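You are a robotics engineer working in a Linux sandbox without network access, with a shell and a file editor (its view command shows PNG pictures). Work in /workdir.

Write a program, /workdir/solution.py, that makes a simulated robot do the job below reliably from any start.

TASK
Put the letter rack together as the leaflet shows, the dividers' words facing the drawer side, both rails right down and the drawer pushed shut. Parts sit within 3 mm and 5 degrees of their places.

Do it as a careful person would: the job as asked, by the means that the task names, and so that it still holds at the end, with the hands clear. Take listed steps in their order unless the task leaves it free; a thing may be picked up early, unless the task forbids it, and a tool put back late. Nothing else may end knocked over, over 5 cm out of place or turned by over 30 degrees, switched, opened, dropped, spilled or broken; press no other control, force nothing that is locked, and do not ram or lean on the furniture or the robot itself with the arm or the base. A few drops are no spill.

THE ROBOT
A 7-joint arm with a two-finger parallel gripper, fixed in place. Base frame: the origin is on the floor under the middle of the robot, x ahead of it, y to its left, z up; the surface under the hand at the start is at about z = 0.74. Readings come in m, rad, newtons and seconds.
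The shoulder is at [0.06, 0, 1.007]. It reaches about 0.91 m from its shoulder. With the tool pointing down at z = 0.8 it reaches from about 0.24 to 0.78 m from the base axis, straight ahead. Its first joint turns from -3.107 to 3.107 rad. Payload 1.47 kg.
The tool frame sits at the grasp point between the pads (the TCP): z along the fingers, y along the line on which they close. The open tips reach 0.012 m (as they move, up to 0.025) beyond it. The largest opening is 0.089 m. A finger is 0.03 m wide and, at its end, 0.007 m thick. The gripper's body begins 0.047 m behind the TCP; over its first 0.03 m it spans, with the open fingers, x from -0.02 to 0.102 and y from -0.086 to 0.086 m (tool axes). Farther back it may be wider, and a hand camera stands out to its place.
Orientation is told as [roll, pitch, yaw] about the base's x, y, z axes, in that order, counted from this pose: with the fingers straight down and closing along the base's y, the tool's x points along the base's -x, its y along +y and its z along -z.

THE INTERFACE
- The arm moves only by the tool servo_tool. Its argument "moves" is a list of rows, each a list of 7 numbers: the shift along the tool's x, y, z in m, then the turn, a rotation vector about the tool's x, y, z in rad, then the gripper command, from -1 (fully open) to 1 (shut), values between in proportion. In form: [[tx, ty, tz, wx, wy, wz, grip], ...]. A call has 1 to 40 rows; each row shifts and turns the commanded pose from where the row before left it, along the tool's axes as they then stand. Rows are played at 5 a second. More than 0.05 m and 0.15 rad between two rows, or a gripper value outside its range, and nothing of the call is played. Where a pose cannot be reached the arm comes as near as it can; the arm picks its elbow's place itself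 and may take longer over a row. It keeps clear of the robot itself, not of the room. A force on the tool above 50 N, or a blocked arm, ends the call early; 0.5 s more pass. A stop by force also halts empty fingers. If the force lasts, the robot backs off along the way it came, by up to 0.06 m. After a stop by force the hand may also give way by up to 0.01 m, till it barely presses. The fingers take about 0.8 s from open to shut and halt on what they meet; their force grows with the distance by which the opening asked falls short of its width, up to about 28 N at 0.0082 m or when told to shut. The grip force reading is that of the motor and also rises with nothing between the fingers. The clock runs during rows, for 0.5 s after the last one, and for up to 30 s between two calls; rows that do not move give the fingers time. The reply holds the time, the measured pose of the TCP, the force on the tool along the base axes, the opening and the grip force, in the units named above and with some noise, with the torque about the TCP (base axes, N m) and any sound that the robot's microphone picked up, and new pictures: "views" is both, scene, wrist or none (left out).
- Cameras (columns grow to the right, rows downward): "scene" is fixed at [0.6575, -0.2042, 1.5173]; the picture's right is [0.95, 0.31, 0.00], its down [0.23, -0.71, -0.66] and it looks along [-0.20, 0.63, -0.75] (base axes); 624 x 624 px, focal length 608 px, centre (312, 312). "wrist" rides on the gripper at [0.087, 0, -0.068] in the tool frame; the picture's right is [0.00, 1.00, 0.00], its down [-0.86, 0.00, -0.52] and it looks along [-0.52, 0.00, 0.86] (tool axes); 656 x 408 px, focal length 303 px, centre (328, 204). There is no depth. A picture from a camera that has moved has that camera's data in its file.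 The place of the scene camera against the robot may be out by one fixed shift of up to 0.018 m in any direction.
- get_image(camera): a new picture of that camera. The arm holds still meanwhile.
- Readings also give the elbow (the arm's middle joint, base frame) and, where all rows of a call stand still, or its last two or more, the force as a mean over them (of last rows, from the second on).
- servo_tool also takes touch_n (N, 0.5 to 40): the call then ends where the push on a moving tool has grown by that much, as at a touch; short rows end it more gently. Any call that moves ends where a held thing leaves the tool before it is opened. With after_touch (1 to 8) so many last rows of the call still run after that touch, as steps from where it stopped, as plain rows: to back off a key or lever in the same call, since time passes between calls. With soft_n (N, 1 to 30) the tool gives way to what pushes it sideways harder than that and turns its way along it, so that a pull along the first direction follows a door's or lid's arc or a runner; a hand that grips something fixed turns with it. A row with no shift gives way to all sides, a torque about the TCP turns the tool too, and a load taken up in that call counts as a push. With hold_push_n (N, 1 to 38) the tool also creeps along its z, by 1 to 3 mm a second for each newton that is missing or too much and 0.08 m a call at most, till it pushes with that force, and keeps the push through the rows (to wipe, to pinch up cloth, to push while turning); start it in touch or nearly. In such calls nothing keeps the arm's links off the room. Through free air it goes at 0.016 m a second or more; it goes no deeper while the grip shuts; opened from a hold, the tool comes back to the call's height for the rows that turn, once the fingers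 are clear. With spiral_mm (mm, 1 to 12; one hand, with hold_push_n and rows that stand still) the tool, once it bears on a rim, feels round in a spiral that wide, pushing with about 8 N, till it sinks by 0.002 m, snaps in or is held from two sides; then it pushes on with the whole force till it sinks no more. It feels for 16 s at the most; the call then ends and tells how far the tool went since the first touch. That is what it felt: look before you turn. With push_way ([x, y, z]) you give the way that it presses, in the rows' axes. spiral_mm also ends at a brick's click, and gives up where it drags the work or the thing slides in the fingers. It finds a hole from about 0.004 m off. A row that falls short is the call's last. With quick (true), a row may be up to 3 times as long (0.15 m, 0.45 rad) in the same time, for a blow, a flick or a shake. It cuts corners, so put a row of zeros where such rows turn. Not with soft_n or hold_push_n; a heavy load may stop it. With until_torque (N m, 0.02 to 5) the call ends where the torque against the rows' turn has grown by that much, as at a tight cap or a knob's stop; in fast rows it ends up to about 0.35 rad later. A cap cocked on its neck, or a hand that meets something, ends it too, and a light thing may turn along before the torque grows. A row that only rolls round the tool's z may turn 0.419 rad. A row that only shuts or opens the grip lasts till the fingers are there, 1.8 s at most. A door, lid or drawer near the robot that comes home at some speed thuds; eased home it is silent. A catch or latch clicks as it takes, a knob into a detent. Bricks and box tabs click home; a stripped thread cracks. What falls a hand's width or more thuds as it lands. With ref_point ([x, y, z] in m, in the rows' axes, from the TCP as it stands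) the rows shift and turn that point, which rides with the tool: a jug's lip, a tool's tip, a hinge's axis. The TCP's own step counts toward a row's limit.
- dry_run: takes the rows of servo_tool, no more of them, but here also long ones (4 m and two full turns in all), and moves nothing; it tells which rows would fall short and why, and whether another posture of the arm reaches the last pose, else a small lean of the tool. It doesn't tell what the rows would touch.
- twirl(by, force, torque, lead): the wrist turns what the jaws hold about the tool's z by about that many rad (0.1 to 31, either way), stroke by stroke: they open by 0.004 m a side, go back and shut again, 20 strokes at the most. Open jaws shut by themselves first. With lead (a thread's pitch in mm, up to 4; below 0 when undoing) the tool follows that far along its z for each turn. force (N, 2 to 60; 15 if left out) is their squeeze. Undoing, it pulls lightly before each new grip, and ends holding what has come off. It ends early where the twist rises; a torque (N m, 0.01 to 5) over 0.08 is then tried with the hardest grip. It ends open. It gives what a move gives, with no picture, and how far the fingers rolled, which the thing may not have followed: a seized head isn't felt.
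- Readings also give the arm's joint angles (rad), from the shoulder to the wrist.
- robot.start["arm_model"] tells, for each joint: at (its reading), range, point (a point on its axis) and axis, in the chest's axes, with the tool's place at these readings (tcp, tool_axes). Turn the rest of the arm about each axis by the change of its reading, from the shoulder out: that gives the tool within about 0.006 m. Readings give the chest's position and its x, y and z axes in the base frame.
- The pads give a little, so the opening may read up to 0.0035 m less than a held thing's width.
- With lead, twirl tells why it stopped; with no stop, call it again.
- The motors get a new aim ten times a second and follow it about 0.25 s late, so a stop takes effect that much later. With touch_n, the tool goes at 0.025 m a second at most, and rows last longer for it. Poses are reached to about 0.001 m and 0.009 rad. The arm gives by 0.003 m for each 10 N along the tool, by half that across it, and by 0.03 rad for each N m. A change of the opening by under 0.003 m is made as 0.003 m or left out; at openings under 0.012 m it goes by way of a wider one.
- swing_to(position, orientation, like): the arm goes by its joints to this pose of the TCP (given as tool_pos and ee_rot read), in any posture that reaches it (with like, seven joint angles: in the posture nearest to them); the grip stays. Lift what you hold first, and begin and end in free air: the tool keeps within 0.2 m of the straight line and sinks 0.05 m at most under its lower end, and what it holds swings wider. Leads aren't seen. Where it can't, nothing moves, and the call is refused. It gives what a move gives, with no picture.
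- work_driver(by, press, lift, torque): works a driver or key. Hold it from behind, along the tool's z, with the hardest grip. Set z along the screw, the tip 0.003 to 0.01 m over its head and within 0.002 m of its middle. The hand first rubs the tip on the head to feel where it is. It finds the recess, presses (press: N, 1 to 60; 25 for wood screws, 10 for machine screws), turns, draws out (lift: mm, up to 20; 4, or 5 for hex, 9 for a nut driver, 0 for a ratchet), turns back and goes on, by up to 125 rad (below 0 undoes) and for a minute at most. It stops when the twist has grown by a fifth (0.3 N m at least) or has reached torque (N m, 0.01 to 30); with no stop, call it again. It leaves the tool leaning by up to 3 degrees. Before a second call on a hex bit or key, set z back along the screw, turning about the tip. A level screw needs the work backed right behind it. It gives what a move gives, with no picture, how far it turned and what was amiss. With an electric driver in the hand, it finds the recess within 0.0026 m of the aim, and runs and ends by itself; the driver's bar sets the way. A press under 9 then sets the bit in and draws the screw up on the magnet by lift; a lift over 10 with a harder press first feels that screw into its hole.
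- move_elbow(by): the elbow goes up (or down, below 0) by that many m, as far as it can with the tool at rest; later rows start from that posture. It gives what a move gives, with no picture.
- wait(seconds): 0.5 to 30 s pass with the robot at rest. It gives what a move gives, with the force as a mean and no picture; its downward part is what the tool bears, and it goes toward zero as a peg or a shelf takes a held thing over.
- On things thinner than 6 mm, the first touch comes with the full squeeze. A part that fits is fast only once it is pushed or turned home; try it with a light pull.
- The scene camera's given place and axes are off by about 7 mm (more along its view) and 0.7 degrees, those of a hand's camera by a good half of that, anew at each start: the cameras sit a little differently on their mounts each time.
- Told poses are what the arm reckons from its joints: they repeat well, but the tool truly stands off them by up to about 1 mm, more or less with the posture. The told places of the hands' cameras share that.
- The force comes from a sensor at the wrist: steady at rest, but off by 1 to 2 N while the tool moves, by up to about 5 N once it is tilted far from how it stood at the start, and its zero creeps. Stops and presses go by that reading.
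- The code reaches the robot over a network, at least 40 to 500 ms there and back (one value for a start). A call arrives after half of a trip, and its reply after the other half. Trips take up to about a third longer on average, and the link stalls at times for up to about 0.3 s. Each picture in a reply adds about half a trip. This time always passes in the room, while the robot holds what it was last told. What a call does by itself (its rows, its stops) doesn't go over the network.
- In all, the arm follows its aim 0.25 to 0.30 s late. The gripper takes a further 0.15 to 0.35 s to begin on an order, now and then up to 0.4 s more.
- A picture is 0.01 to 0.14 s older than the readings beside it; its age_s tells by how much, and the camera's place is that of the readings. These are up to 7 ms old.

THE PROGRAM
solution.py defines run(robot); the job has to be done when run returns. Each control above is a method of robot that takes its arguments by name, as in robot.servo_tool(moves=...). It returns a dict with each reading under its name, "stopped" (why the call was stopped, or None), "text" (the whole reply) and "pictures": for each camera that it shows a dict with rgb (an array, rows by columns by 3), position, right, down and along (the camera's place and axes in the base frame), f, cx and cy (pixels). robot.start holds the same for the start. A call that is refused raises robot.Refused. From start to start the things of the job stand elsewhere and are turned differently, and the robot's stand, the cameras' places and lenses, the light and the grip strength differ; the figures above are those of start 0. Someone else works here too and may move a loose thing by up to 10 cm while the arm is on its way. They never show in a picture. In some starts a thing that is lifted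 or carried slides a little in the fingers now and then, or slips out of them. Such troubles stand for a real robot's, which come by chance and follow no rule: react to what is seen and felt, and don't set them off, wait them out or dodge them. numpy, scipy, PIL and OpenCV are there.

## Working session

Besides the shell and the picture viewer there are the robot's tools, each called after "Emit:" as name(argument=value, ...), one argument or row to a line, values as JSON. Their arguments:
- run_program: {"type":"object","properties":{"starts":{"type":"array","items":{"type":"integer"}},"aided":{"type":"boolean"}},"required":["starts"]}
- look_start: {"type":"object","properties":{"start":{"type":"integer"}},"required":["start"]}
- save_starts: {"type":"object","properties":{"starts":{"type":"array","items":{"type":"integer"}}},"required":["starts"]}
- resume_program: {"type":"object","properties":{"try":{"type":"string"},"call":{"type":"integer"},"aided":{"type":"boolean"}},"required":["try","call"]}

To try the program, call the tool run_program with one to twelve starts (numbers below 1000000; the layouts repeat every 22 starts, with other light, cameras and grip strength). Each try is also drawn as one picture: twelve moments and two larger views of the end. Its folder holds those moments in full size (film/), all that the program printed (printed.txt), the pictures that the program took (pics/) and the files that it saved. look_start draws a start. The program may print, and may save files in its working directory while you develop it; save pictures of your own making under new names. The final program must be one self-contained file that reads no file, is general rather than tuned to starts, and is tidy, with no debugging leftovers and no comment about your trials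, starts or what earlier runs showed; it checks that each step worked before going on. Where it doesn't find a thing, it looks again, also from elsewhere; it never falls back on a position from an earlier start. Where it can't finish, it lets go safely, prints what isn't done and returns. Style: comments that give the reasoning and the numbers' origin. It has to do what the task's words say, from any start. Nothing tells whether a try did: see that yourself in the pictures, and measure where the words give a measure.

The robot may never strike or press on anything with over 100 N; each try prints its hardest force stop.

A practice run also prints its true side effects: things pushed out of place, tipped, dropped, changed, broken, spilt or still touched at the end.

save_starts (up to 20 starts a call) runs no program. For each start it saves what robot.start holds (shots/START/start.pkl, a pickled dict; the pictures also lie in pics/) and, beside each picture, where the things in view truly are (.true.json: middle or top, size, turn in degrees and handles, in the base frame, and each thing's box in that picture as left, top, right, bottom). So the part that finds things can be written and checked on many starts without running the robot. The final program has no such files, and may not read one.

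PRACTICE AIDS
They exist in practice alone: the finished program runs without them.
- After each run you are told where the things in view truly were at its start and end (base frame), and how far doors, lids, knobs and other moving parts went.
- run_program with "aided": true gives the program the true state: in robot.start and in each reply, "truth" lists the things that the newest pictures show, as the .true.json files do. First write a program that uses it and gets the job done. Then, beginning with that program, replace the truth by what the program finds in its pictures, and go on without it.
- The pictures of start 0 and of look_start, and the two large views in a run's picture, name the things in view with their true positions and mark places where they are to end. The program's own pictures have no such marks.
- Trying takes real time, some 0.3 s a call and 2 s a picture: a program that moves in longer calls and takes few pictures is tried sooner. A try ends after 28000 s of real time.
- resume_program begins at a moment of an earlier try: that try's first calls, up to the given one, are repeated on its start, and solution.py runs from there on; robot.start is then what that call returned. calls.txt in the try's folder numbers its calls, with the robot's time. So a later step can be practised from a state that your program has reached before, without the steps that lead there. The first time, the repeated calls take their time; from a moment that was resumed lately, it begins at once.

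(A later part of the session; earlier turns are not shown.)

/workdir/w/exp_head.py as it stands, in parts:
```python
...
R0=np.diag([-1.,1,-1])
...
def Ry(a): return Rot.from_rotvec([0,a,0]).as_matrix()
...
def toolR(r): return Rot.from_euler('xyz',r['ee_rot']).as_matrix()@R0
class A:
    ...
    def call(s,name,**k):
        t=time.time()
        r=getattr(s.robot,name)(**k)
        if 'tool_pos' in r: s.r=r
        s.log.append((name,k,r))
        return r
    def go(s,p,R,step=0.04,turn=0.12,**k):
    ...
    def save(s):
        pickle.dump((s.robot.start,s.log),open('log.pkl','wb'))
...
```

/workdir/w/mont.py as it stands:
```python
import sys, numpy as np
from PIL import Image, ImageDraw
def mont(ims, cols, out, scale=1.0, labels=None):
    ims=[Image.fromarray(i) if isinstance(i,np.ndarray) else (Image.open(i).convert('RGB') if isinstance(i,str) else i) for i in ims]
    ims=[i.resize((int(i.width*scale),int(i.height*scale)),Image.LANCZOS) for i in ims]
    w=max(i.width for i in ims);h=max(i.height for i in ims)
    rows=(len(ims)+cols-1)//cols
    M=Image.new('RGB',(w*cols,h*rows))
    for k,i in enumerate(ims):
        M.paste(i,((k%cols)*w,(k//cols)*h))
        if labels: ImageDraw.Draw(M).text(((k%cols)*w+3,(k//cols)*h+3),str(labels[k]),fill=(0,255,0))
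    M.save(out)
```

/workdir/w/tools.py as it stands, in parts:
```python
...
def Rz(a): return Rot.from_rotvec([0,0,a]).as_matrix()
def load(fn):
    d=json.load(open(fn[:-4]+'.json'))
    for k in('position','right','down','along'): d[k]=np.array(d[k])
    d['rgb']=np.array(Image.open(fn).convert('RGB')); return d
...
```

View /workdir/w/a.png

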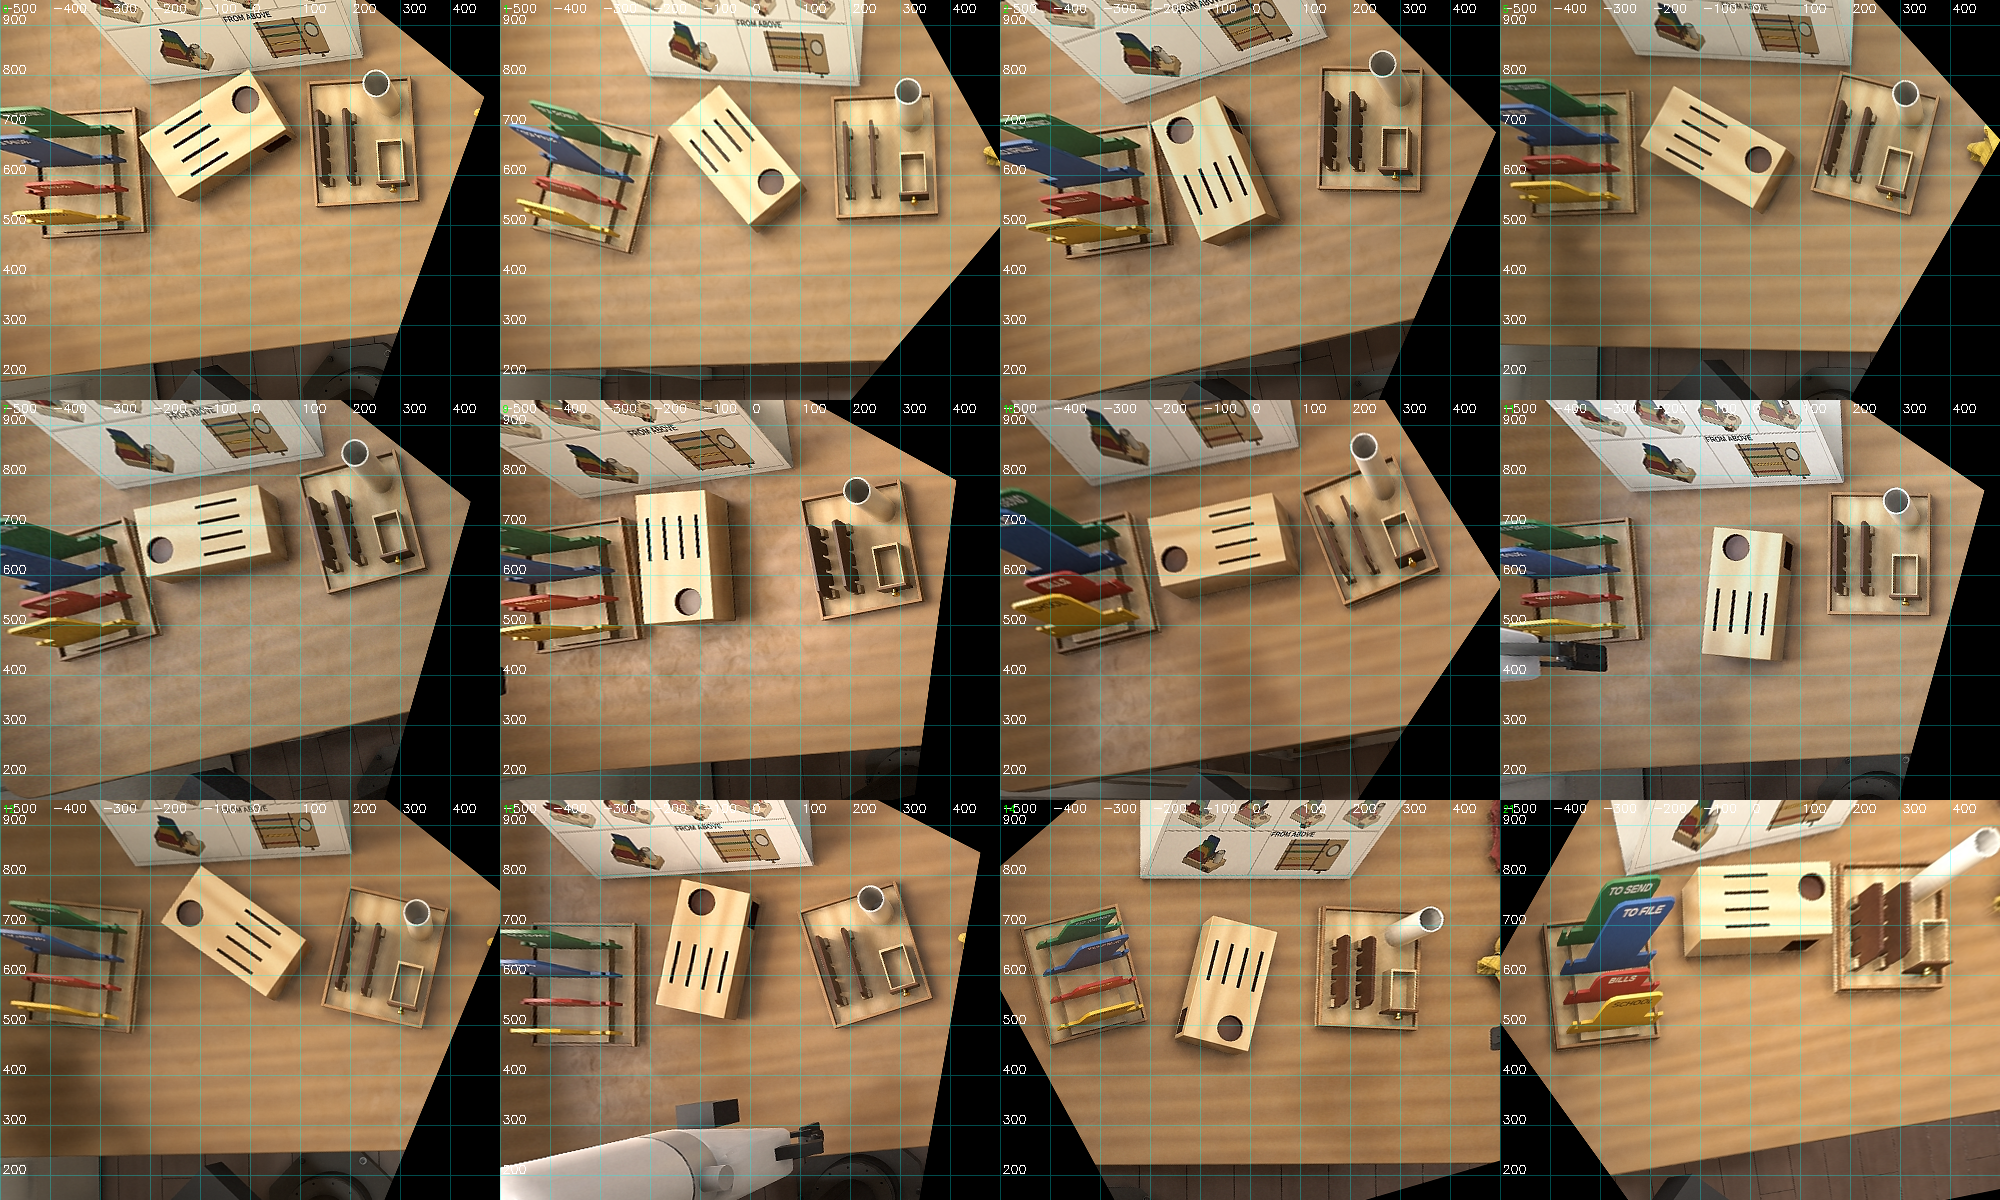

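```bash
cd /workdir/w; cat > k1.py <<'E'
from tools import *
from exp_head import toolR,R0,Rx,Ry
st,log=pickle.load(open('../runs/004_start4/log.pkl','rb'))
m=st['arm_model']
at=np.array(m['at']);P=np.array(m['point']);A=np.array(m['axis'])
def fk(q):
    R=np.eye(3);t=np.zeros(3);pts=[];ax=[]
    for i in range(7):
        pts.append(R@P[i]+t);ax.append(R@A[i])
        Ri=Rot.from_rotvec(A[i]/np.linalg.norm(A[i])*(q[i]-at[i])).as_matrix()
        t=R@(P[i]-Ri@P[i])+t;R=R@Ri
    return R@m['tcp']+t,R@np.array(m['tool_axes']).T,np.array(pts),np.array(ax)
p,R,pts,ax=fk(np.zeros(7));print(p.round(4),R.round(3),pts.round(4),ax.round(3),sep='\n')
for n,k,r in log[::4]:
    if 'tool_pos' in r:
        p,R,_,_=fk(np.array(r['joint angles']));print((p+r['chest position']-r['tool_pos']).round(4),Rot.from_matrix(R@toolR(r).T).as_rotvec().round(4))
L=np.hypot(.293,.0525)+np.hypot(.3425,.0775)
S=np.array([.06,0,1.007])
def stretch(p,R):
    v=p-.247*R[:,2]-S; a=v@R[:,2]; return np.hypot(a,np.linalg.norm(v-a*R[:,2])-.076)
for i in range(22):
    T=json.load(open(f'../shots/{i}/pics/000_scene.true.json'))['things']
    s=f'{i:2d} '
    for t in T:
        if t['name'] in('green divider','blue divider'):
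            Rd=Rz(np.radians(t['yaw']));c=np.array(t['centre']);c[2]=t['foot_top_z'][1]+.005
            s+=t['name'][:4]+' %4.0f'%((L-stretch(c,Rd@R0))*1e3)
            s+=' best %4.0f | '%max((L-stretch(c+Rd[:,0]*x,Rd@Ry(a)@R0))*1e3 for x in np.linspace(-.025,.025,5) for a in np.linspace(-.5,.5,11))
        if t['name'] in('notched rail',):
            Rd=Rz(np.radians(t['yaw']));c=np.array(t['centre']);c[2]=t['foot_top_z'][1]+.005
            s+=' rail %4.0f'%((L-stretch(c,Rd@R0))*1e3)
    print(s)
E
python3 k1.py
```

```text
[-0.0408 -0.      0.8823]
[[-1.  0.  0.]
 [-0. -1.  0.]
 [ 0.  0.  1.]]
[[ 0.06    0.      0.    ]
 [ 0.06    0.      0.    ]
 [ 0.06   -0.      0.293 ]
 [ 0.1125  0.      0.293 ]
 [ 0.0351  0.      0.6356]
 [ 0.0351  0.      0.6356]
 [-0.0408  0.      0.7325]]
[[ 0.  0.  1.]
 [-0.  1.  0.]
 [ 0.  0.  1.]
 [-0.  1. -0.]
 [ 0.  0.  1.]
 [ 0.  1. -0.]
 [ 0.  0.  1.]]
[ 0.0003  0.     -0.0001] [ 0.0002 -0.0004 -0.    ]
[-0.0006  0.0007  0.0004] [0.0006 0.0006 0.002 ]
[-0.0001  0.0007  0.0008] [ 0.0026 -0.0011  0.0001]
[-0.0001 -0.0003 -0.0005] [ 0.0004  0.0012 -0.0031]
[-0.0007  0.0006 -0.0005] [-0.0001  0.      0.002 ]
[ 0.0001 -0.0007 -0.0003] [-0.0021  0.0005 -0.0003]
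[ 0.0001 -0.0004 -0.0002] [-0.0014  0.0009 -0.0002]
[-0.0012  0.0003 -0.001 ] [-0.0022  0.0003  0.0017]
[-0.0002  0.0004 -0.0004] [-0.     -0.0001  0.0018]
[ 0.0003 -0.0001  0.0001] [-0.0005  0.0002  0.0006]
[-0.     -0.0002 -0.0005] [-0.0008  0.0009 -0.0003]
 0 gree  -15 best   26 | blue   32 best   77 |  rail   64 rail   47
 1 gree   -1 best   81 | blue   37 best  126 |  rail   73 rail   54
 2 gree    9 best   38 | blue   57 best   90 |  rail   28 rail   16
 3 gree  -10 best   -9 | blue   40 best   42 |  rail   61 rail   41
 4 gree    0 best   37 | blue   48 best   88 |  rail   60 rail   47
 5 gree  -48 best   -5 | blue   -1 best   47 |  rail   43 rail   38
 6 gree    3 best   72 | blue   45 best  120 |  rail   46 rail   38
 7 gree    1 best   19 | blue   50 best   71 |  rail   38 rail   14
 8 gree  -18 best   32 | blue   28 best   83 |  rail   52 rail   35
 9 gree    1 best   35 | blue   49 best   87 |  rail   85 rail   61
10 gree  -12 best   12 | blue   37 best   64 |  rail   58 rail   27
11 gree  -12 best   31 | blue   34 best   82 |  rail   69 rail   53
12 gree  -28 best   36 | blue   15 best   85 |  rail   61 rail   55
13 gree   -3 best   50 | blue   42 best  101 |  rail   95 rail   66
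14 gree  -41 best  -19 | blue    9 best   34 |  rail   87 rail   74
15 gree  -15 best   28 | blue   32 best   80 |  rail   74 rail   49
16 gree  -44 best   12 | blue    1 best   62 |  rail   59 rail   48
17 gree    1 best   55 | blue   44 best  104 |  rail   63 rail   40
18 gree  -13 best   -1 | blue   37 best   50 |  rail   49 rail   35
19 gree   -6 best   17 | blue   42 best   68 |  rail   47 rail   26
20 gree  -25 best  -21 | blue   26 best   31 |  rail   55 rail   30
21 gree    0 best   38 | blue   47 best   89 |  rail   33 rail   17
```

```bash
cd /workdir
cat w/exp_head.py > solution.py; cat >> solution.py <<'E'
def run(robot):
    a=A(robot)
    sc=robot.start['pictures']['scene']
    c=sc['position']+sc['along']*(0.76-sc['position'][2])/sc['along'][2]
    az=np.arctan2(c[1],c[0]-.06)
    a0=np.arctan2(a.p[1],a.p[0]-.06)
    offs=[.5,0,-.5] if a0>az else [-.5,0,.5]
    for k,o in enumerate(offs):
        R=Rz(az+o)@Ry(-.75)@Rz(np.pi)@R0
        cam=np.array([.06,0,1.15])+Rz(az+o)@[.48,0,0]
        p=cam-R@[.087,0,-.068]
        if k==0:
            r=a.call('swing_to',position=list(p),orientation=list(Rot.from_matrix(R@R0).as_euler('xyz')),like=[az+o,-.5,0,1.9,0,1.,0]); print(r['text'])
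            a.call('servo_tool',moves=[[0,0,0,0,0,0,-1]],views='wrist')
        else:
            a.go(p,R); a.call('servo_tool',moves=[[0,0,0,0,0,0,-1]],views='wrist')
    a.save()
E
```

```text
(no output)
```

Emit:
run_program(
  starts=[22,23,24,25,26,27,28,29,30,31,32],
  aided=true,
)

```text
start 22: the program ran to its end; ended at 11 s after 6 calls; force stops 0; side effects: none; picture: runs/007_start22/film.png
truly, at the start (base frame, m): letter rack base middle [0.561, 0.433, 0.761], turned -20.0 degrees; red divider middle [0.319, 0.574, 0.784], turned -48.0 degrees; yellow divider middle [0.278, 0.537, 0.794], turned -48.0 degrees; green divider middle [0.401, 0.647, 0.804], turned -48.0 degrees; blue divider middle [0.36, 0.61, 0.814], turned -48.0 degrees; notched rail middle [0.665, 0.264, 0.766], turned 42.0 degrees; notched rail middle [0.698, 0.227, 0.766], turned 42.0 degrees; pen cup middle [0.811, 0.227, 0.783], turned -48.0 degrees; stamp drawer middle [0.719, 0.145, 0.759], turned -48.0 degrees; divider tray middle [0.349, 0.6, 0.749], turned -48.0 degrees
truly, at the end (base frame, m): letter rack base middle [0.561, 0.433, 0.761], turned -20.0 degrees; red divider middle [0.319, 0.574, 0.784], turned -48.0 degrees; yellow divider middle [0.278, 0.537, 0.794], turned -48.0 degrees; green divider middle [0.401, 0.647, 0.804], turned -48.0 degrees; blue divider middle [0.36, 0.61, 0.814], turned -48.0 degrees; notched rail middle [0.665, 0.264, 0.766], turned 42.0 degrees; notched rail middle [0.698, 0.227, 0.766], turned 42.0 degrees; pen cup middle [0.811, 0.227, 0.783], turned -48.0 degrees; stamp drawer middle [0.719, 0.145, 0.759], turned -48.0 degrees; fittings tray middle [0.723, 0.222, 0.749], turned -48.0 degrees
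t: 3.0
tool_pos: [0.2714, 0.411, 1.0409]
ee_rot: [-0.003, 0.752, -2.047]
wrist_force: [0.5, 0.1, -0.4]
wrist_torque: [0.03, 0.04, 0.04]
opening: 0.0888
finger_force: 0.1
joint angles: [0.66, -0.532, 0.471, 2.601, 0.639, 0.316, -0.468]
elbow: [-0.04, -0.0478, 1.2829]
chest position: [-0.0002, -0.0, 1.0069]
chest axes: [[1.0, 0.0, 0.0], [0.0, 1.0, 0.0], [0.0, 0.0, 1.0]]
go [0.443 0.26  1.041] err mm [ 0.6  0.3 -0.1] mrad [-0.   0.  -2.9] None 6.2 [0.267, -0.51, 0.363, 2.611, 0.482, 0.284, -0.349]
go [0.521 0.045 1.041] err mm [1.2 0.3 0.6] mrad [1.9 3.2 3.1] None 9.4 [-0.117, -0.492, 0.237, 2.616, 0.337, 0.271, -0.253]

start 23: the program ran to its end; ended at 11 s after 6 calls; force stops 0; side effects: none; picture: runs/007_start23/film.png
truly, at the start (base frame, m): letter rack base middle [0.683, 0.002, 0.761], turned -141.0 degrees; red divider middle [0.618, 0.302, 0.784], turned -106.0 degrees; yellow divider middle [0.565, 0.317, 0.794], turned -106.0 degrees; green divider middle [0.724, 0.272, 0.804], turned -106.0 degrees; blue divider middle [0.671, 0.287, 0.814], turned -106.0 degrees; notched rail middle [0.676, -0.21, 0.766], turned 1.0 degrees; notched rail middle [0.677, -0.26, 0.766], turned 1.0 degrees; pen cup middle [0.763, -0.334, 0.783], turned -89.0 degrees; stamp drawer middle [0.639, -0.336, 0.759], turned -89.0 degrees; divider tray middle [0.656, 0.291, 0.749], turned -106.0 degrees
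truly, at the end (base frame, m): letter rack base middle [0.683, 0.002, 0.761], turned -141.0 degrees; red divider middle [0.618, 0.302, 0.784], turned -106.0 degrees; yellow divider middle [0.565, 0.317, 0.794], turned -106.0 degrees; green divider middle [0.724, 0.272, 0.804], turned -106.0 degrees; blue divider middle [0.671, 0.287, 0.814], turned -106.0 degrees; notched rail middle [0.676, -0.21, 0.766], turned 1.0 degrees; notched rail middle [0.677, -0.26, 0.766], turned 1.0 degrees; pen cup middle [0.763, -0.334, 0.783], turned -89.0 degrees; stamp drawer middle [0.639, -0.336, 0.759], turned -89.0 degrees; fittings tray middle [0.692, -0.28, 0.749], turned -89.0 degrees
t: 3.2
tool_pos: [0.4167, 0.2944, 1.0404]
ee_rot: [-0.003, 0.747, -2.451]
wrist_force: [0.1, 0.0, 0.0]
wrist_torque: [-0.02, 0.02, -0.01]
opening: 0.089
finger_force: 0.2
joint angles: [0.236, -0.532, 0.487, 2.594, 0.656, 0.328, -0.485]
elbow: [-0.0521, -0.0019, 1.2831]
chest position: [-0.0001, 0.0001, 1.0071]
chest axes: [[1.0, 0.0, 0.0], [0.0, 1.0, 0.0], [0.0, 0.0, 1.0]]
go [0.514 0.087 1.041] err mm [-0.6 -0.5  0.1] mrad [ 4.  -1.3 -2.2] None 6.7 [-0.138, -0.515, 0.361, 2.613, 0.497, 0.288, -0.363]
go [ 0.501 -0.141  1.041] err mm [-0.3 -0.1  0.8] mrad [ 0.3  1.  -0.8] None 10.0 [-0.553, -0.503, 0.271, 2.618, 0.367, 0.274, -0.269]

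start 24: the program ran to its end; ended at 10 s after 6 calls; force stops 0; side effects: none; picture: runs/007_start24/film.png
truly, at the start (base frame, m): letter rack base middle [0.536, 0.372, 0.761], turned 56.0 degrees; red divider middle [0.364, 0.519, 0.784], turned -49.0 degrees; yellow divider middle [0.323, 0.483, 0.794], turned -49.0 degrees; green divider middle [0.448, 0.591, 0.804], turned -49.0 degrees; blue divider middle [0.406, 0.555, 0.814], turned -49.0 degrees; notched rail middle [0.716, 0.232, 0.766], turned 31.0 degrees; notched rail middle [0.742, 0.19, 0.766], turned 31.0 degrees; pen cup middle [0.853, 0.169, 0.783], turned -59.0 degrees; stamp drawer middle [0.747, 0.105, 0.759], turned -59.0 degrees
truly, at the end (base frame, m): letter rack base middle [0.536, 0.372, 0.761], turned 56.0 degrees; red divider middle [0.364, 0.519, 0.784], turned -49.0 degrees; yellow divider middle [0.323, 0.483, 0.794], turned -49.0 degrees; green divider middle [0.448, 0.591, 0.804], turned -49.0 degrees; blue divider middle [0.406, 0.555, 0.814], turned -49.0 degrees; notched rail middle [0.716, 0.232, 0.766], turned 31.0 degrees; notched rail middle [0.742, 0.19, 0.766], turned 31.0 degrees; pen cup middle [0.853, 0.169, 0.783], turned -59.0 degrees; stamp drawer middle [0.747, 0.105, 0.759], turned -59.0 degrees; divider tray middle [0.395, 0.545, 0.749], turned -49.0 degrees
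t: 3.0
tool_pos: [0.5126, 0.095, 1.0409]
ee_rot: [0.0, 0.75, -2.936]
wrist_force: [0.3, 0.0, -0.1]
wrist_torque: [0.05, -0.02, 0.03]
opening: 0.0889
finger_force: 0.0
joint angles: [-0.241, -0.534, 0.48, 2.597, 0.641, 0.321, -0.469]
elbow: [-0.04, 0.049, 1.283]
chest position: [0.0002, 0.0, 1.0071]
chest axes: [[1.0, 0.0, 0.0], [0.0, 1.0, 0.0], [0.0, 0.0, 1.0]]
go [0.412 0.301 1.041] err mm [0.8 0.5 1. ] mrad [ 1.3 -1.5 -0.8] None 5.9 [0.145, -0.562, 0.588, 2.578, 0.777, 0.361, -0.567]
go [0.224 0.432 1.041] err mm [-0.9  0.4  0.5] mrad [ 4.8  1.3 -4. ] None 8.7 [0.511, -0.616, 0.707, 2.564, 0.923, 0.422, -0.663]

start 25: the program ran to its end; ended at 10 s after 6 calls; force stops 0; side effects: none; picture: runs/007_start25/film.png
truly, at the start (base frame, m): letter rack base middle [0.528, 0.364, 0.761], turned -140.0 degrees; red divider middle [0.317, 0.56, 0.784], turned -27.0 degrees; yellow divider middle [0.293, 0.511, 0.794], turned -27.0 degrees; green divider middle [0.366, 0.659, 0.804], turned -27.0 degrees; blue divider middle [0.342, 0.61, 0.814], turned -27.0 degrees; notched rail middle [0.664, 0.274, 0.766], turned 45.0 degrees; notched rail middle [0.7, 0.239, 0.766], turned 45.0 degrees; pen cup middle [0.813, 0.245, 0.783], turned -45.0 degrees; stamp drawer middle [0.724, 0.158, 0.759], turned -45.0 degrees; divider tray middle [0.335, 0.596, 0.749], turned -27.0 degrees
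truly, at the end (base frame, m): letter rack base middle [0.528, 0.364, 0.761], turned -140.0 degrees; red divider middle [0.317, 0.56, 0.784], turned -27.0 degrees; yellow divider middle [0.293, 0.511, 0.794], turned -27.0 degrees; green divider middle [0.366, 0.659, 0.804], turned -27.0 degrees; blue divider middle [0.342, 0.61, 0.814], turned -27.0 degrees; notched rail middle [0.664, 0.274, 0.766], turned 45.0 degrees; notched rail middle [0.7, 0.239, 0.766], turned 45.0 degrees; pen cup middle [0.813, 0.245, 0.783], turned -45.0 degrees; stamp drawer middle [0.724, 0.158, 0.759], turned -45.0 degrees; fittings tray middle [0.724, 0.235, 0.749], turned -45.0 degrees
t: 2.2
tool_pos: [0.1753, 0.4476, 1.0404]
ee_rot: [-0.003, 0.749, -1.822]
wrist_force: [-0.2, 0.2, 0.3]
wrist_torque: [-0.07, -0.01, -0.01]
opening: 0.0889
finger_force: 0.1
joint angles: [0.841, -0.541, 0.508, 2.594, 0.684, 0.333, -0.504]
elbow: [-0.0331, -0.066, 1.282]
chest position: [0.0001, -0.0, 1.0072]
chest axes: [[1.0, 0.0, 0.0], [0.0, 1.0, 0.0], [0.0, 0.0, 1.0]]
go [0.376 0.338 1.041] err mm [ 0.5 -0.4  1. ] mrad [ 7.9 -0.4 -0.8] None 5.5 [0.466, -0.517, 0.386, 2.609, 0.538, 0.29, -0.394]
go [0.499 0.145 1.041] err mm [-0.7 -0.1  1.3] mrad [-5.2 -0.7 -2.4] None 8.7 [0.059, -0.506, 0.288, 2.618, 0.374, 0.279, -0.272]

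start 26: the program ran to its end; ended at 9 s after 6 calls; force stops 0; side effects: none; picture: runs/007_start26/film.png
truly, at the start (base frame, m): letter rack base middle [0.486, 0.375, 0.761], turned -48.0 degrees; red divider middle [0.31, 0.559, 0.784], turned -46.0 degrees; yellow divider middle [0.27, 0.522, 0.794], turned -46.0 degrees; green divider middle [0.39, 0.635, 0.804], turned -46.0 degrees; blue divider middle [0.35, 0.597, 0.814], turned -46.0 degrees; notched rail middle [0.673, 0.254, 0.766], turned 37.0 degrees; notched rail middle [0.702, 0.214, 0.766], turned 37.0 degrees; pen cup middle [0.815, 0.204, 0.783], turned -53.0 degrees; stamp drawer middle [0.716, 0.13, 0.759], turned -53.0 degrees; divider tray middle [0.339, 0.587, 0.749], turned -46.0 degrees
truly, at the end (base frame, m): letter rack base middle [0.486, 0.375, 0.761], turned -48.0 degrees; red divider middle [0.31, 0.559, 0.784], turned -46.0 degrees; yellow divider middle [0.27, 0.522, 0.794], turned -46.0 degrees; green divider middle [0.39, 0.635, 0.804], turned -46.0 degrees; blue divider middle [0.35, 0.597, 0.814], turned -46.0 degrees; notched rail middle [0.673, 0.254, 0.766], turned 37.0 degrees; notched rail middle [0.702, 0.214, 0.766], turned 37.0 degrees; pen cup middle [0.815, 0.204, 0.783], turned -53.0 degrees; stamp drawer middle [0.716, 0.13, 0.759], turned -53.0 degrees; fittings tray middle [0.726, 0.207, 0.749], turned -53.0 degrees
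t: 2.1
tool_pos: [0.1728, 0.4488, 1.0404]
ee_rot: [0.0, 0.749, -1.815]
wrist_force: [0.1, -0.2, 0.0]
wrist_torque: [0.03, 0.01, 0.02]
opening: 0.089
finger_force: 0.1
joint angles: [0.84, -0.541, 0.517, 2.592, 0.688, 0.335, -0.506]
elbow: [-0.0341, -0.066, 1.282]
chest position: [0.0001, 0.0, 1.0069]
chest axes: [[1.0, 0.0, 0.0], [0.0, 1.0, 0.0], [0.0, 0.0, 1.0]]
go [0.373 0.34  1.041] err mm [ 1.1 -0.4 -0.5] mrad [-2.7  4.5  2.3] None 5.1 [0.461, -0.513, 0.394, 2.602, 0.532, 0.304, -0.396]
go [0.498 0.148 1.041] err mm [-0.3 -1.4  0.3] mrad [6.6 1.1 1.1] None 7.9 [0.082, -0.503, 0.271, 2.62, 0.396, 0.274, -0.295]

start 27: the program ran to its end; ended at 10 s after 6 calls; force stops 0; side effects: none; picture: runs/007_start27/film.png
truly, at the start (base frame, m): letter rack base middle [0.473, 0.474, 0.761], turned -73.0 degrees; red divider middle [0.248, 0.636, 0.784], turned -41.0 degrees; yellow divider middle [0.212, 0.595, 0.794], turned -41.0 degrees; green divider middle [0.321, 0.719, 0.804], turned -41.0 degrees; blue divider middle [0.285, 0.677, 0.814], turned -41.0 degrees; notched rail middle [0.652, 0.337, 0.766], turned 32.0 degrees; notched rail middle [0.679, 0.295, 0.766], turned 32.0 degrees; pen cup middle [0.791, 0.277, 0.783], turned -58.0 degrees; stamp drawer middle [0.686, 0.211, 0.759], turned -58.0 degrees; divider tray middle [0.275, 0.666, 0.749], turned -41.0 degrees
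truly, at the end (base frame, m): letter rack base middle [0.473, 0.474, 0.761], turned -73.0 degrees; red divider middle [0.248, 0.636, 0.784], turned -41.0 degrees; yellow divider middle [0.212, 0.595, 0.794], turned -41.0 degrees; green divider middle [0.321, 0.719, 0.804], turned -41.0 degrees; blue divider middle [0.285, 0.677, 0.814], turned -41.0 degrees; notched rail middle [0.652, 0.337, 0.766], turned 32.0 degrees; notched rail middle [0.679, 0.295, 0.766], turned 32.0 degrees; pen cup middle [0.791, 0.277, 0.783], turned -58.0 degrees; stamp drawer middle [0.686, 0.211, 0.759], turned -58.0 degrees; divider tray middle [0.275, 0.666, 0.749], turned -41.0 degrees
t: 2.7
tool_pos: [0.4497, 0.2494, 1.0411]
ee_rot: [-0.002, 0.75, -2.574]
wrist_force: [-0.2, -0.1, 0.7]
wrist_torque: [-0.05, 0.02, -0.01]
opening: 0.0887
finger_force: 0.1
joint angles: [0.138, -0.531, 0.464, 2.597, 0.623, 0.318, -0.457]
elbow: [-0.0499, 0.008, 1.2838]
chest position: [-0.0001, 0.0001, 1.0069]
chest axes: [[1.0, 0.0, 0.0], [0.0, 1.0, 0.0], [0.0, 0.0, 1.0]]
go [0.282 0.406 1.041] err mm [-0.4  0.4  0.3] mrad [ 0.7  1.3 -0.2] None 5.9 [0.506, -0.564, 0.592, 2.58, 0.778, 0.365, -0.567]
go [0.06  0.463 1.041] err mm [-0.2  0.6 -0.4] mrad [-3.   0.  -6.6] None 8.9 [0.887, -0.604, 0.693, 2.562, 0.89, 0.417, -0.641]

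start 28: the program ran to its end; ended at 11 s after 6 calls; force stops 0; side effects: none; picture: runs/007_start28/film.png
truly, at the start (base frame, m): letter rack base middle [0.479, 0.394, 0.761], turned -123.0 degrees; red divider middle [0.298, 0.574, 0.784], turned -60.0 degrees; yellow divider middle [0.251, 0.547, 0.794], turned -60.0 degrees; green divider middle [0.393, 0.63, 0.804], turned -60.0 degrees; blue divider middle [0.346, 0.602, 0.814], turned -60.0 degrees; notched rail middle [0.677, 0.281, 0.766], turned 31.0 degrees; notched rail middle [0.703, 0.238, 0.766], turned 31.0 degrees; pen cup middle [0.814, 0.217, 0.783], turned -59.0 degrees; stamp drawer middle [0.708, 0.153, 0.759], turned -59.0 degrees; divider tray middle [0.333, 0.595, 0.749], turned -60.0 degrees
truly, at the end (base frame, m): letter rack base middle [0.479, 0.394, 0.761], turned -123.0 degrees; red divider middle [0.298, 0.574, 0.784], turned -60.0 degrees; yellow divider middle [0.251, 0.547, 0.794], turned -60.0 degrees; green divider middle [0.393, 0.63, 0.804], turned -60.0 degrees; blue divider middle [0.346, 0.602, 0.814], turned -60.0 degrees; notched rail middle [0.677, 0.281, 0.766], turned 31.0 degrees; notched rail middle [0.703, 0.238, 0.766], turned 31.0 degrees; pen cup middle [0.814, 0.217, 0.783], turned -59.0 degrees; stamp drawer middle [0.708, 0.153, 0.759], turned -59.0 degrees; fittings tray middle [0.726, 0.228, 0.749], turned -59.0 degrees
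t: 2.8
tool_pos: [0.1568, 0.4522, 1.0407]
ee_rot: [-0.003, 0.752, -1.782]
wrist_force: [-0.1, 0.1, -0.1]
wrist_torque: [0.0, 0.01, 0.0]
opening: 0.0888
finger_force: 0.1
joint angles: [0.951, -0.525, 0.443, 2.602, 0.607, 0.307, -0.449]
elbow: [-0.0201, -0.0733, 1.284]
chest position: [-0.0001, -0.0002, 1.0069]
chest axes: [[1.0, 0.0, 0.0], [0.0, 1.0, 0.0], [0.0, 0.0, 1.0]]
go [0.362 0.351 1.041] err mm [-0.2 -1.4  0.5] mrad [-1.3  3.1 -2.4] None 6.2 [0.553, -0.511, 0.335, 2.613, 0.456, 0.288, -0.333]
go [0.493 0.163 1.041] err mm [ 0.1  0.3 -0. ] mrad [ 5.5  4.2 -0.6] None 9.7 [0.162, -0.496, 0.222, 2.621, 0.319, 0.267, -0.234]

start 29: the program ran to its end; ended at 10 s after 6 calls; force stops 0; side effects: none; picture: runs/007_start29/film.png
truly, at the start (base frame, m): letter rack base middle [0.595, 0.402, 0.761], turned 133.0 degrees; red divider middle [0.35, 0.534, 0.784], turned -42.0 degrees; yellow divider middle [0.313, 0.493, 0.794], turned -42.0 degrees; green divider middle [0.424, 0.616, 0.804], turned -42.0 degrees; blue divider middle [0.387, 0.575, 0.814], turned -42.0 degrees; notched rail middle [0.71, 0.219, 0.766], turned 47.0 degrees; notched rail middle [0.746, 0.185, 0.766], turned 47.0 degrees; pen cup middle [0.859, 0.196, 0.783], turned -43.0 degrees; stamp drawer middle [0.774, 0.105, 0.759], turned -43.0 degrees; divider tray middle [0.377, 0.564, 0.749], turned -42.0 degrees
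truly, at the end (base frame, m): letter rack base middle [0.595, 0.402, 0.761], turned 133.0 degrees; red divider middle [0.35, 0.534, 0.784], turned -42.0 degrees; yellow divider middle [0.313, 0.493, 0.794], turned -42.0 degrees; green divider middle [0.424, 0.616, 0.804], turned -42.0 degrees; blue divider middle [0.387, 0.575, 0.814], turned -42.0 degrees; notched rail middle [0.71, 0.219, 0.766], turned 47.0 degrees; notched rail middle [0.746, 0.185, 0.766], turned 47.0 degrees; pen cup middle [0.859, 0.196, 0.783], turned -43.0 degrees; stamp drawer middle [0.774, 0.105, 0.759], turned -43.0 degrees; fittings tray middle [0.771, 0.182, 0.749], turned -43.0 degrees
t: 2.5
tool_pos: [0.1831, 0.4462, 1.0398]
ee_rot: [-0.005, 0.754, -1.843]
wrist_force: [-0.1, 0.8, -0.2]
wrist_torque: [-0.08, -0.02, -0.04]
opening: 0.0888
finger_force: 0.2
joint angles: [0.833, -0.536, 0.503, 2.595, 0.681, 0.323, -0.499]
elbow: [-0.033, -0.0639, 1.282]
chest position: [0.0002, -0.0, 1.0071]
chest axes: [[1.0, 0.0, 0.0], [0.0, 1.0, 0.0], [0.0, 0.0, 1.0]]
go [0.382 0.333 1.041] err mm [ 0.2 -0.8  1.5] mrad [-0.3  5.4  0.5] None 5.6 [0.447, -0.518, 0.382, 2.602, 0.522, 0.307, -0.384]
go [0.502 0.138 1.041] err mm [-0.1 -0.1  0.1] mrad [-0.2 -4.3 -0.3] None 8.9 [0.061, -0.501, 0.272, 2.623, 0.377, 0.262, -0.279]

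start 30: the program ran to its end; ended at 12 s after 6 calls; force stops 0; side effects: none; picture: runs/007_start30/film.png
truly, at the start (base frame, m): letter rack base middle [0.556, 0.427, 0.761], turned -89.0 degrees; red divider middle [0.312, 0.583, 0.784], turned -51.0 degrees; yellow divider middle [0.269, 0.548, 0.794], turned -51.0 degrees; green divider middle [0.397, 0.652, 0.804], turned -51.0 degrees; blue divider middle [0.354, 0.617, 0.814], turned -51.0 degrees; notched rail middle [0.675, 0.27, 0.766], turned 42.0 degrees; notched rail middle [0.708, 0.233, 0.766], turned 42.0 degrees; pen cup middle [0.821, 0.233, 0.783], turned -48.0 degrees; stamp drawer middle [0.728, 0.151, 0.759], turned -48.0 degrees; fittings tray middle [0.732, 0.228, 0.749], turned -48.0 degrees
truly, at the end (base frame, m): letter rack base middle [0.556, 0.427, 0.761], turned -89.0 degrees; red divider middle [0.312, 0.583, 0.784], turned -51.0 degrees; yellow divider middle [0.269, 0.548, 0.794], turned -51.0 degrees; green divider middle [0.397, 0.652, 0.804], turned -51.0 degrees; blue divider middle [0.354, 0.617, 0.814], turned -51.0 degrees; notched rail middle [0.675, 0.27, 0.766], turned 42.0 degrees; notched rail middle [0.708, 0.233, 0.766], turned 42.0 degrees; pen cup middle [0.821, 0.233, 0.783], turned -48.0 degrees; stamp drawer middle [0.728, 0.151, 0.759], turned -48.0 degrees; divider tray middle [0.343, 0.608, 0.749], turned -51.0 degrees
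t: 3.4
tool_pos: [0.5049, 0.1282, 1.0405]
ee_rot: [0.002, 0.749, -2.857]
wrist_force: [-0.2, 0.3, 0.0]
wrist_torque: [-0.02, -0.02, -0.04]
opening: 0.0888
finger_force: 0.0
joint angles: [-0.131, -0.524, 0.445, 2.601, 0.593, 0.309, -0.438]
elbow: [-0.0418, 0.036, 1.2841]
chest position: [-0.0, -0.0001, 1.007]
chest axes: [[1.0, 0.0, 0.0], [0.0, 1.0, 0.0], [0.0, 0.0, 1.0]]
go [0.389 0.326 1.041] err mm [-0.4  0.1  0.2] mrad [ 3.8 -1.8 -3.3] None 7.0 [0.257, -0.555, 0.557, 2.588, 0.74, 0.344, -0.538]
go [0.192 0.443 1.041] err mm [-0.8 -0.5 -0.5] mrad [-6.7 -4.9 -0.7] None 10.6 [0.621, -0.602, 0.674, 2.569, 0.864, 0.412, -0.628]

start 31: the program ran to its end; ended at 10 s after 6 calls; force stops 0; side effects: none; picture: runs/007_start31/film.png
truly, at the start (base frame, m): letter rack base middle [0.684, 0.033, 0.761], turned 180.0 degrees; red divider middle [0.615, 0.255, 0.784], turned -86.0 degrees; yellow divider middle [0.561, 0.251, 0.794], turned -86.0 degrees; green divider middle [0.725, 0.262, 0.804], turned -86.0 degrees; blue divider middle [0.67, 0.259, 0.814], turned -86.0 degrees; notched rail middle [0.658, -0.225, 0.766], turned 6.0 degrees; notched rail middle [0.664, -0.274, 0.766], turned 6.0 degrees; pen cup middle [0.757, -0.339, 0.783], turned -84.0 degrees; stamp drawer middle [0.633, -0.353, 0.759], turned -84.0 degrees; divider tray middle [0.655, 0.258, 0.749], turned -86.0 degrees
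truly, at the end (base frame, m): letter rack base middle [0.684, 0.033, 0.761], turned 180.0 degrees; red divider middle [0.615, 0.255, 0.784], turned -86.0 degrees; yellow divider middle [0.561, 0.251, 0.794], turned -86.0 degrees; green divider middle [0.725, 0.262, 0.804], turned -86.0 degrees; blue divider middle [0.67, 0.259, 0.814], turned -86.0 degrees; notched rail middle [0.658, -0.225, 0.766], turned 6.0 degrees; notched rail middle [0.664, -0.274, 0.766], turned 6.0 degrees; pen cup middle [0.757, -0.339, 0.783], turned -84.0 degrees; stamp drawer middle [0.633, -0.353, 0.759], turned -84.0 degrees; divider tray middle [0.655, 0.258, 0.749], turned -86.0 degrees
t: 3.2
tool_pos: [0.4865, -0.1805, 1.0401]
ee_rot: [-0.002, 0.751, 2.738]
wrist_force: [0.4, -0.3, -0.1]
wrist_torque: [0.03, 0.02, 0.01]
opening: 0.0888
finger_force: 0.2
joint angles: [0.073, -0.536, -0.508, 2.594, -0.679, 0.326, 0.501]
elbow: [-0.0479, -0.0341, 1.282]
chest position: [-0.0002, 0.0001, 1.0069]
chest axes: [[1.0, 0.0, 0.0], [0.0, 1.0, 0.0], [0.0, 0.0, 1.0]]
go [0.52  0.045 1.041] err mm [-1.4  0.2  0.3] mrad [-5.4  2.5  5.4] None 6.2 [0.443, -0.518, -0.375, 2.609, -0.508, 0.298, 0.368]
go [0.442 0.261 1.041] err mm [ 0.9  0.6 -0.3] mrad [-1.2 -0.8 -3.2] None 9.3 [0.846, -0.497, -0.278, 2.618, -0.384, 0.267, 0.284]

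start 32: the program ran to its end; ended at 10 s after 6 calls; force stops 0; side effects: none; picture: runs/007_start32/film.png
truly, at the start (base frame, m): letter rack base middle [0.559, 0.403, 0.761], turned 137.0 degrees; red divider middle [0.326, 0.562, 0.784], turned -41.0 degrees; yellow divider middle [0.289, 0.52, 0.794], turned -41.0 degrees; green divider middle [0.398, 0.645, 0.804], turned -41.0 degrees; blue divider middle [0.362, 0.603, 0.814], turned -41.0 degrees; notched rail middle [0.684, 0.233, 0.766], turned 57.0 degrees; notched rail middle [0.726, 0.206, 0.766], turned 57.0 degrees; pen cup middle [0.835, 0.237, 0.783], turned -33.0 degrees; stamp drawer middle [0.768, 0.132, 0.759], turned -33.0 degrees
truly, at the end (base frame, m): letter rack base middle [0.559, 0.403, 0.761], turned 137.0 degrees; red divider middle [0.326, 0.562, 0.784], turned -41.0 degrees; yellow divider middle [0.289, 0.52, 0.794], turned -41.0 degrees; green divider middle [0.398, 0.645, 0.804], turned -41.0 degrees; blue divider middle [0.362, 0.603, 0.814], turned -41.0 degrees; notched rail middle [0.684, 0.233, 0.766], turned 57.0 degrees; notched rail middle [0.726, 0.206, 0.766], turned 57.0 degrees; pen cup middle [0.835, 0.237, 0.783], turned -33.0 degrees; stamp drawer middle [0.768, 0.132, 0.759], turned -33.0 degrees; divider tray middle [0.352, 0.592, 0.749], turned -41.0 degrees
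t: 3.6
tool_pos: [0.5027, 0.1348, 1.0406]
ee_rot: [0.0, 0.747, -2.848]
wrist_force: [1.3, 0.6, -0.3]
wrist_torque: [-0.09, 0.1, 0.08]
opening: 0.0889
finger_force: 0.0
joint angles: [-0.145, -0.529, 0.473, 2.595, 0.625, 0.319, -0.457]
elbow: [-0.0429, 0.039, 1.2839]
chest position: [-0.0002, -0.0, 1.0069]
chest axes: [[1.0, 0.0, 0.0], [0.0, 1.0, 0.0], [0.0, 0.0, 1.0]]
go [0.384 0.33  1.041] err mm [-0.4 -0.5 -0.3] mrad [ 0.4 -2.4  1.1] None 6.5 [0.269, -0.555, 0.557, 2.59, 0.745, 0.346, -0.548]
go [0.186 0.445 1.041] err mm [-0.7 -0.5 -0.3] mrad [-2.3 -4.7  0.7] None 9.5 [0.632, -0.602, 0.677, 2.569, 0.88, 0.41, -0.641]
```

```bash
cd /workdir/runs; ls; cat *start22/printed.txt
```

```text
003_start16
004_start4
005_start19
006_start4
007_start22
007_start23
007_start24
007_start25
007_start26
007_start27
007_start28
007_start29
007_start30
007_start31
007_start32
t: 3.0
tool_pos: [0.2714, 0.411, 1.0409]
ee_rot: [-0.003, 0.752, -2.047]
wrist_force: [0.5, 0.1, -0.4]
wrist_torque: [0.03, 0.04, 0.04]
opening: 0.0888
finger_force: 0.1
joint angles: [0.66, -0.532, 0.471, 2.601, 0.639, 0.316, -0.468]
elbow: [-0.04, -0.0478, 1.2829]
chest position: [-0.0002, -0.0, 1.0069]
chest axes: [[1.0, 0.0, 0.0], [0.0, 1.0, 0.0], [0.0, 0.0, 1.0]]
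go [0.443 0.26  1.041] err mm [ 0.6  0.3 -0.1] mrad [-0.   0.  -2.9] None 6.2 [0.267, -0.51, 0.363, 2.611, 0.482, 0.284, -0.349]
go [0.521 0.045 1.041] err mm [1.2 0.3 0.6] mrad [1.9 3.2 3.1] None 9.4 [-0.117, -0.492, 0.237, 2.616, 0.337, 0.271, -0.253]
```

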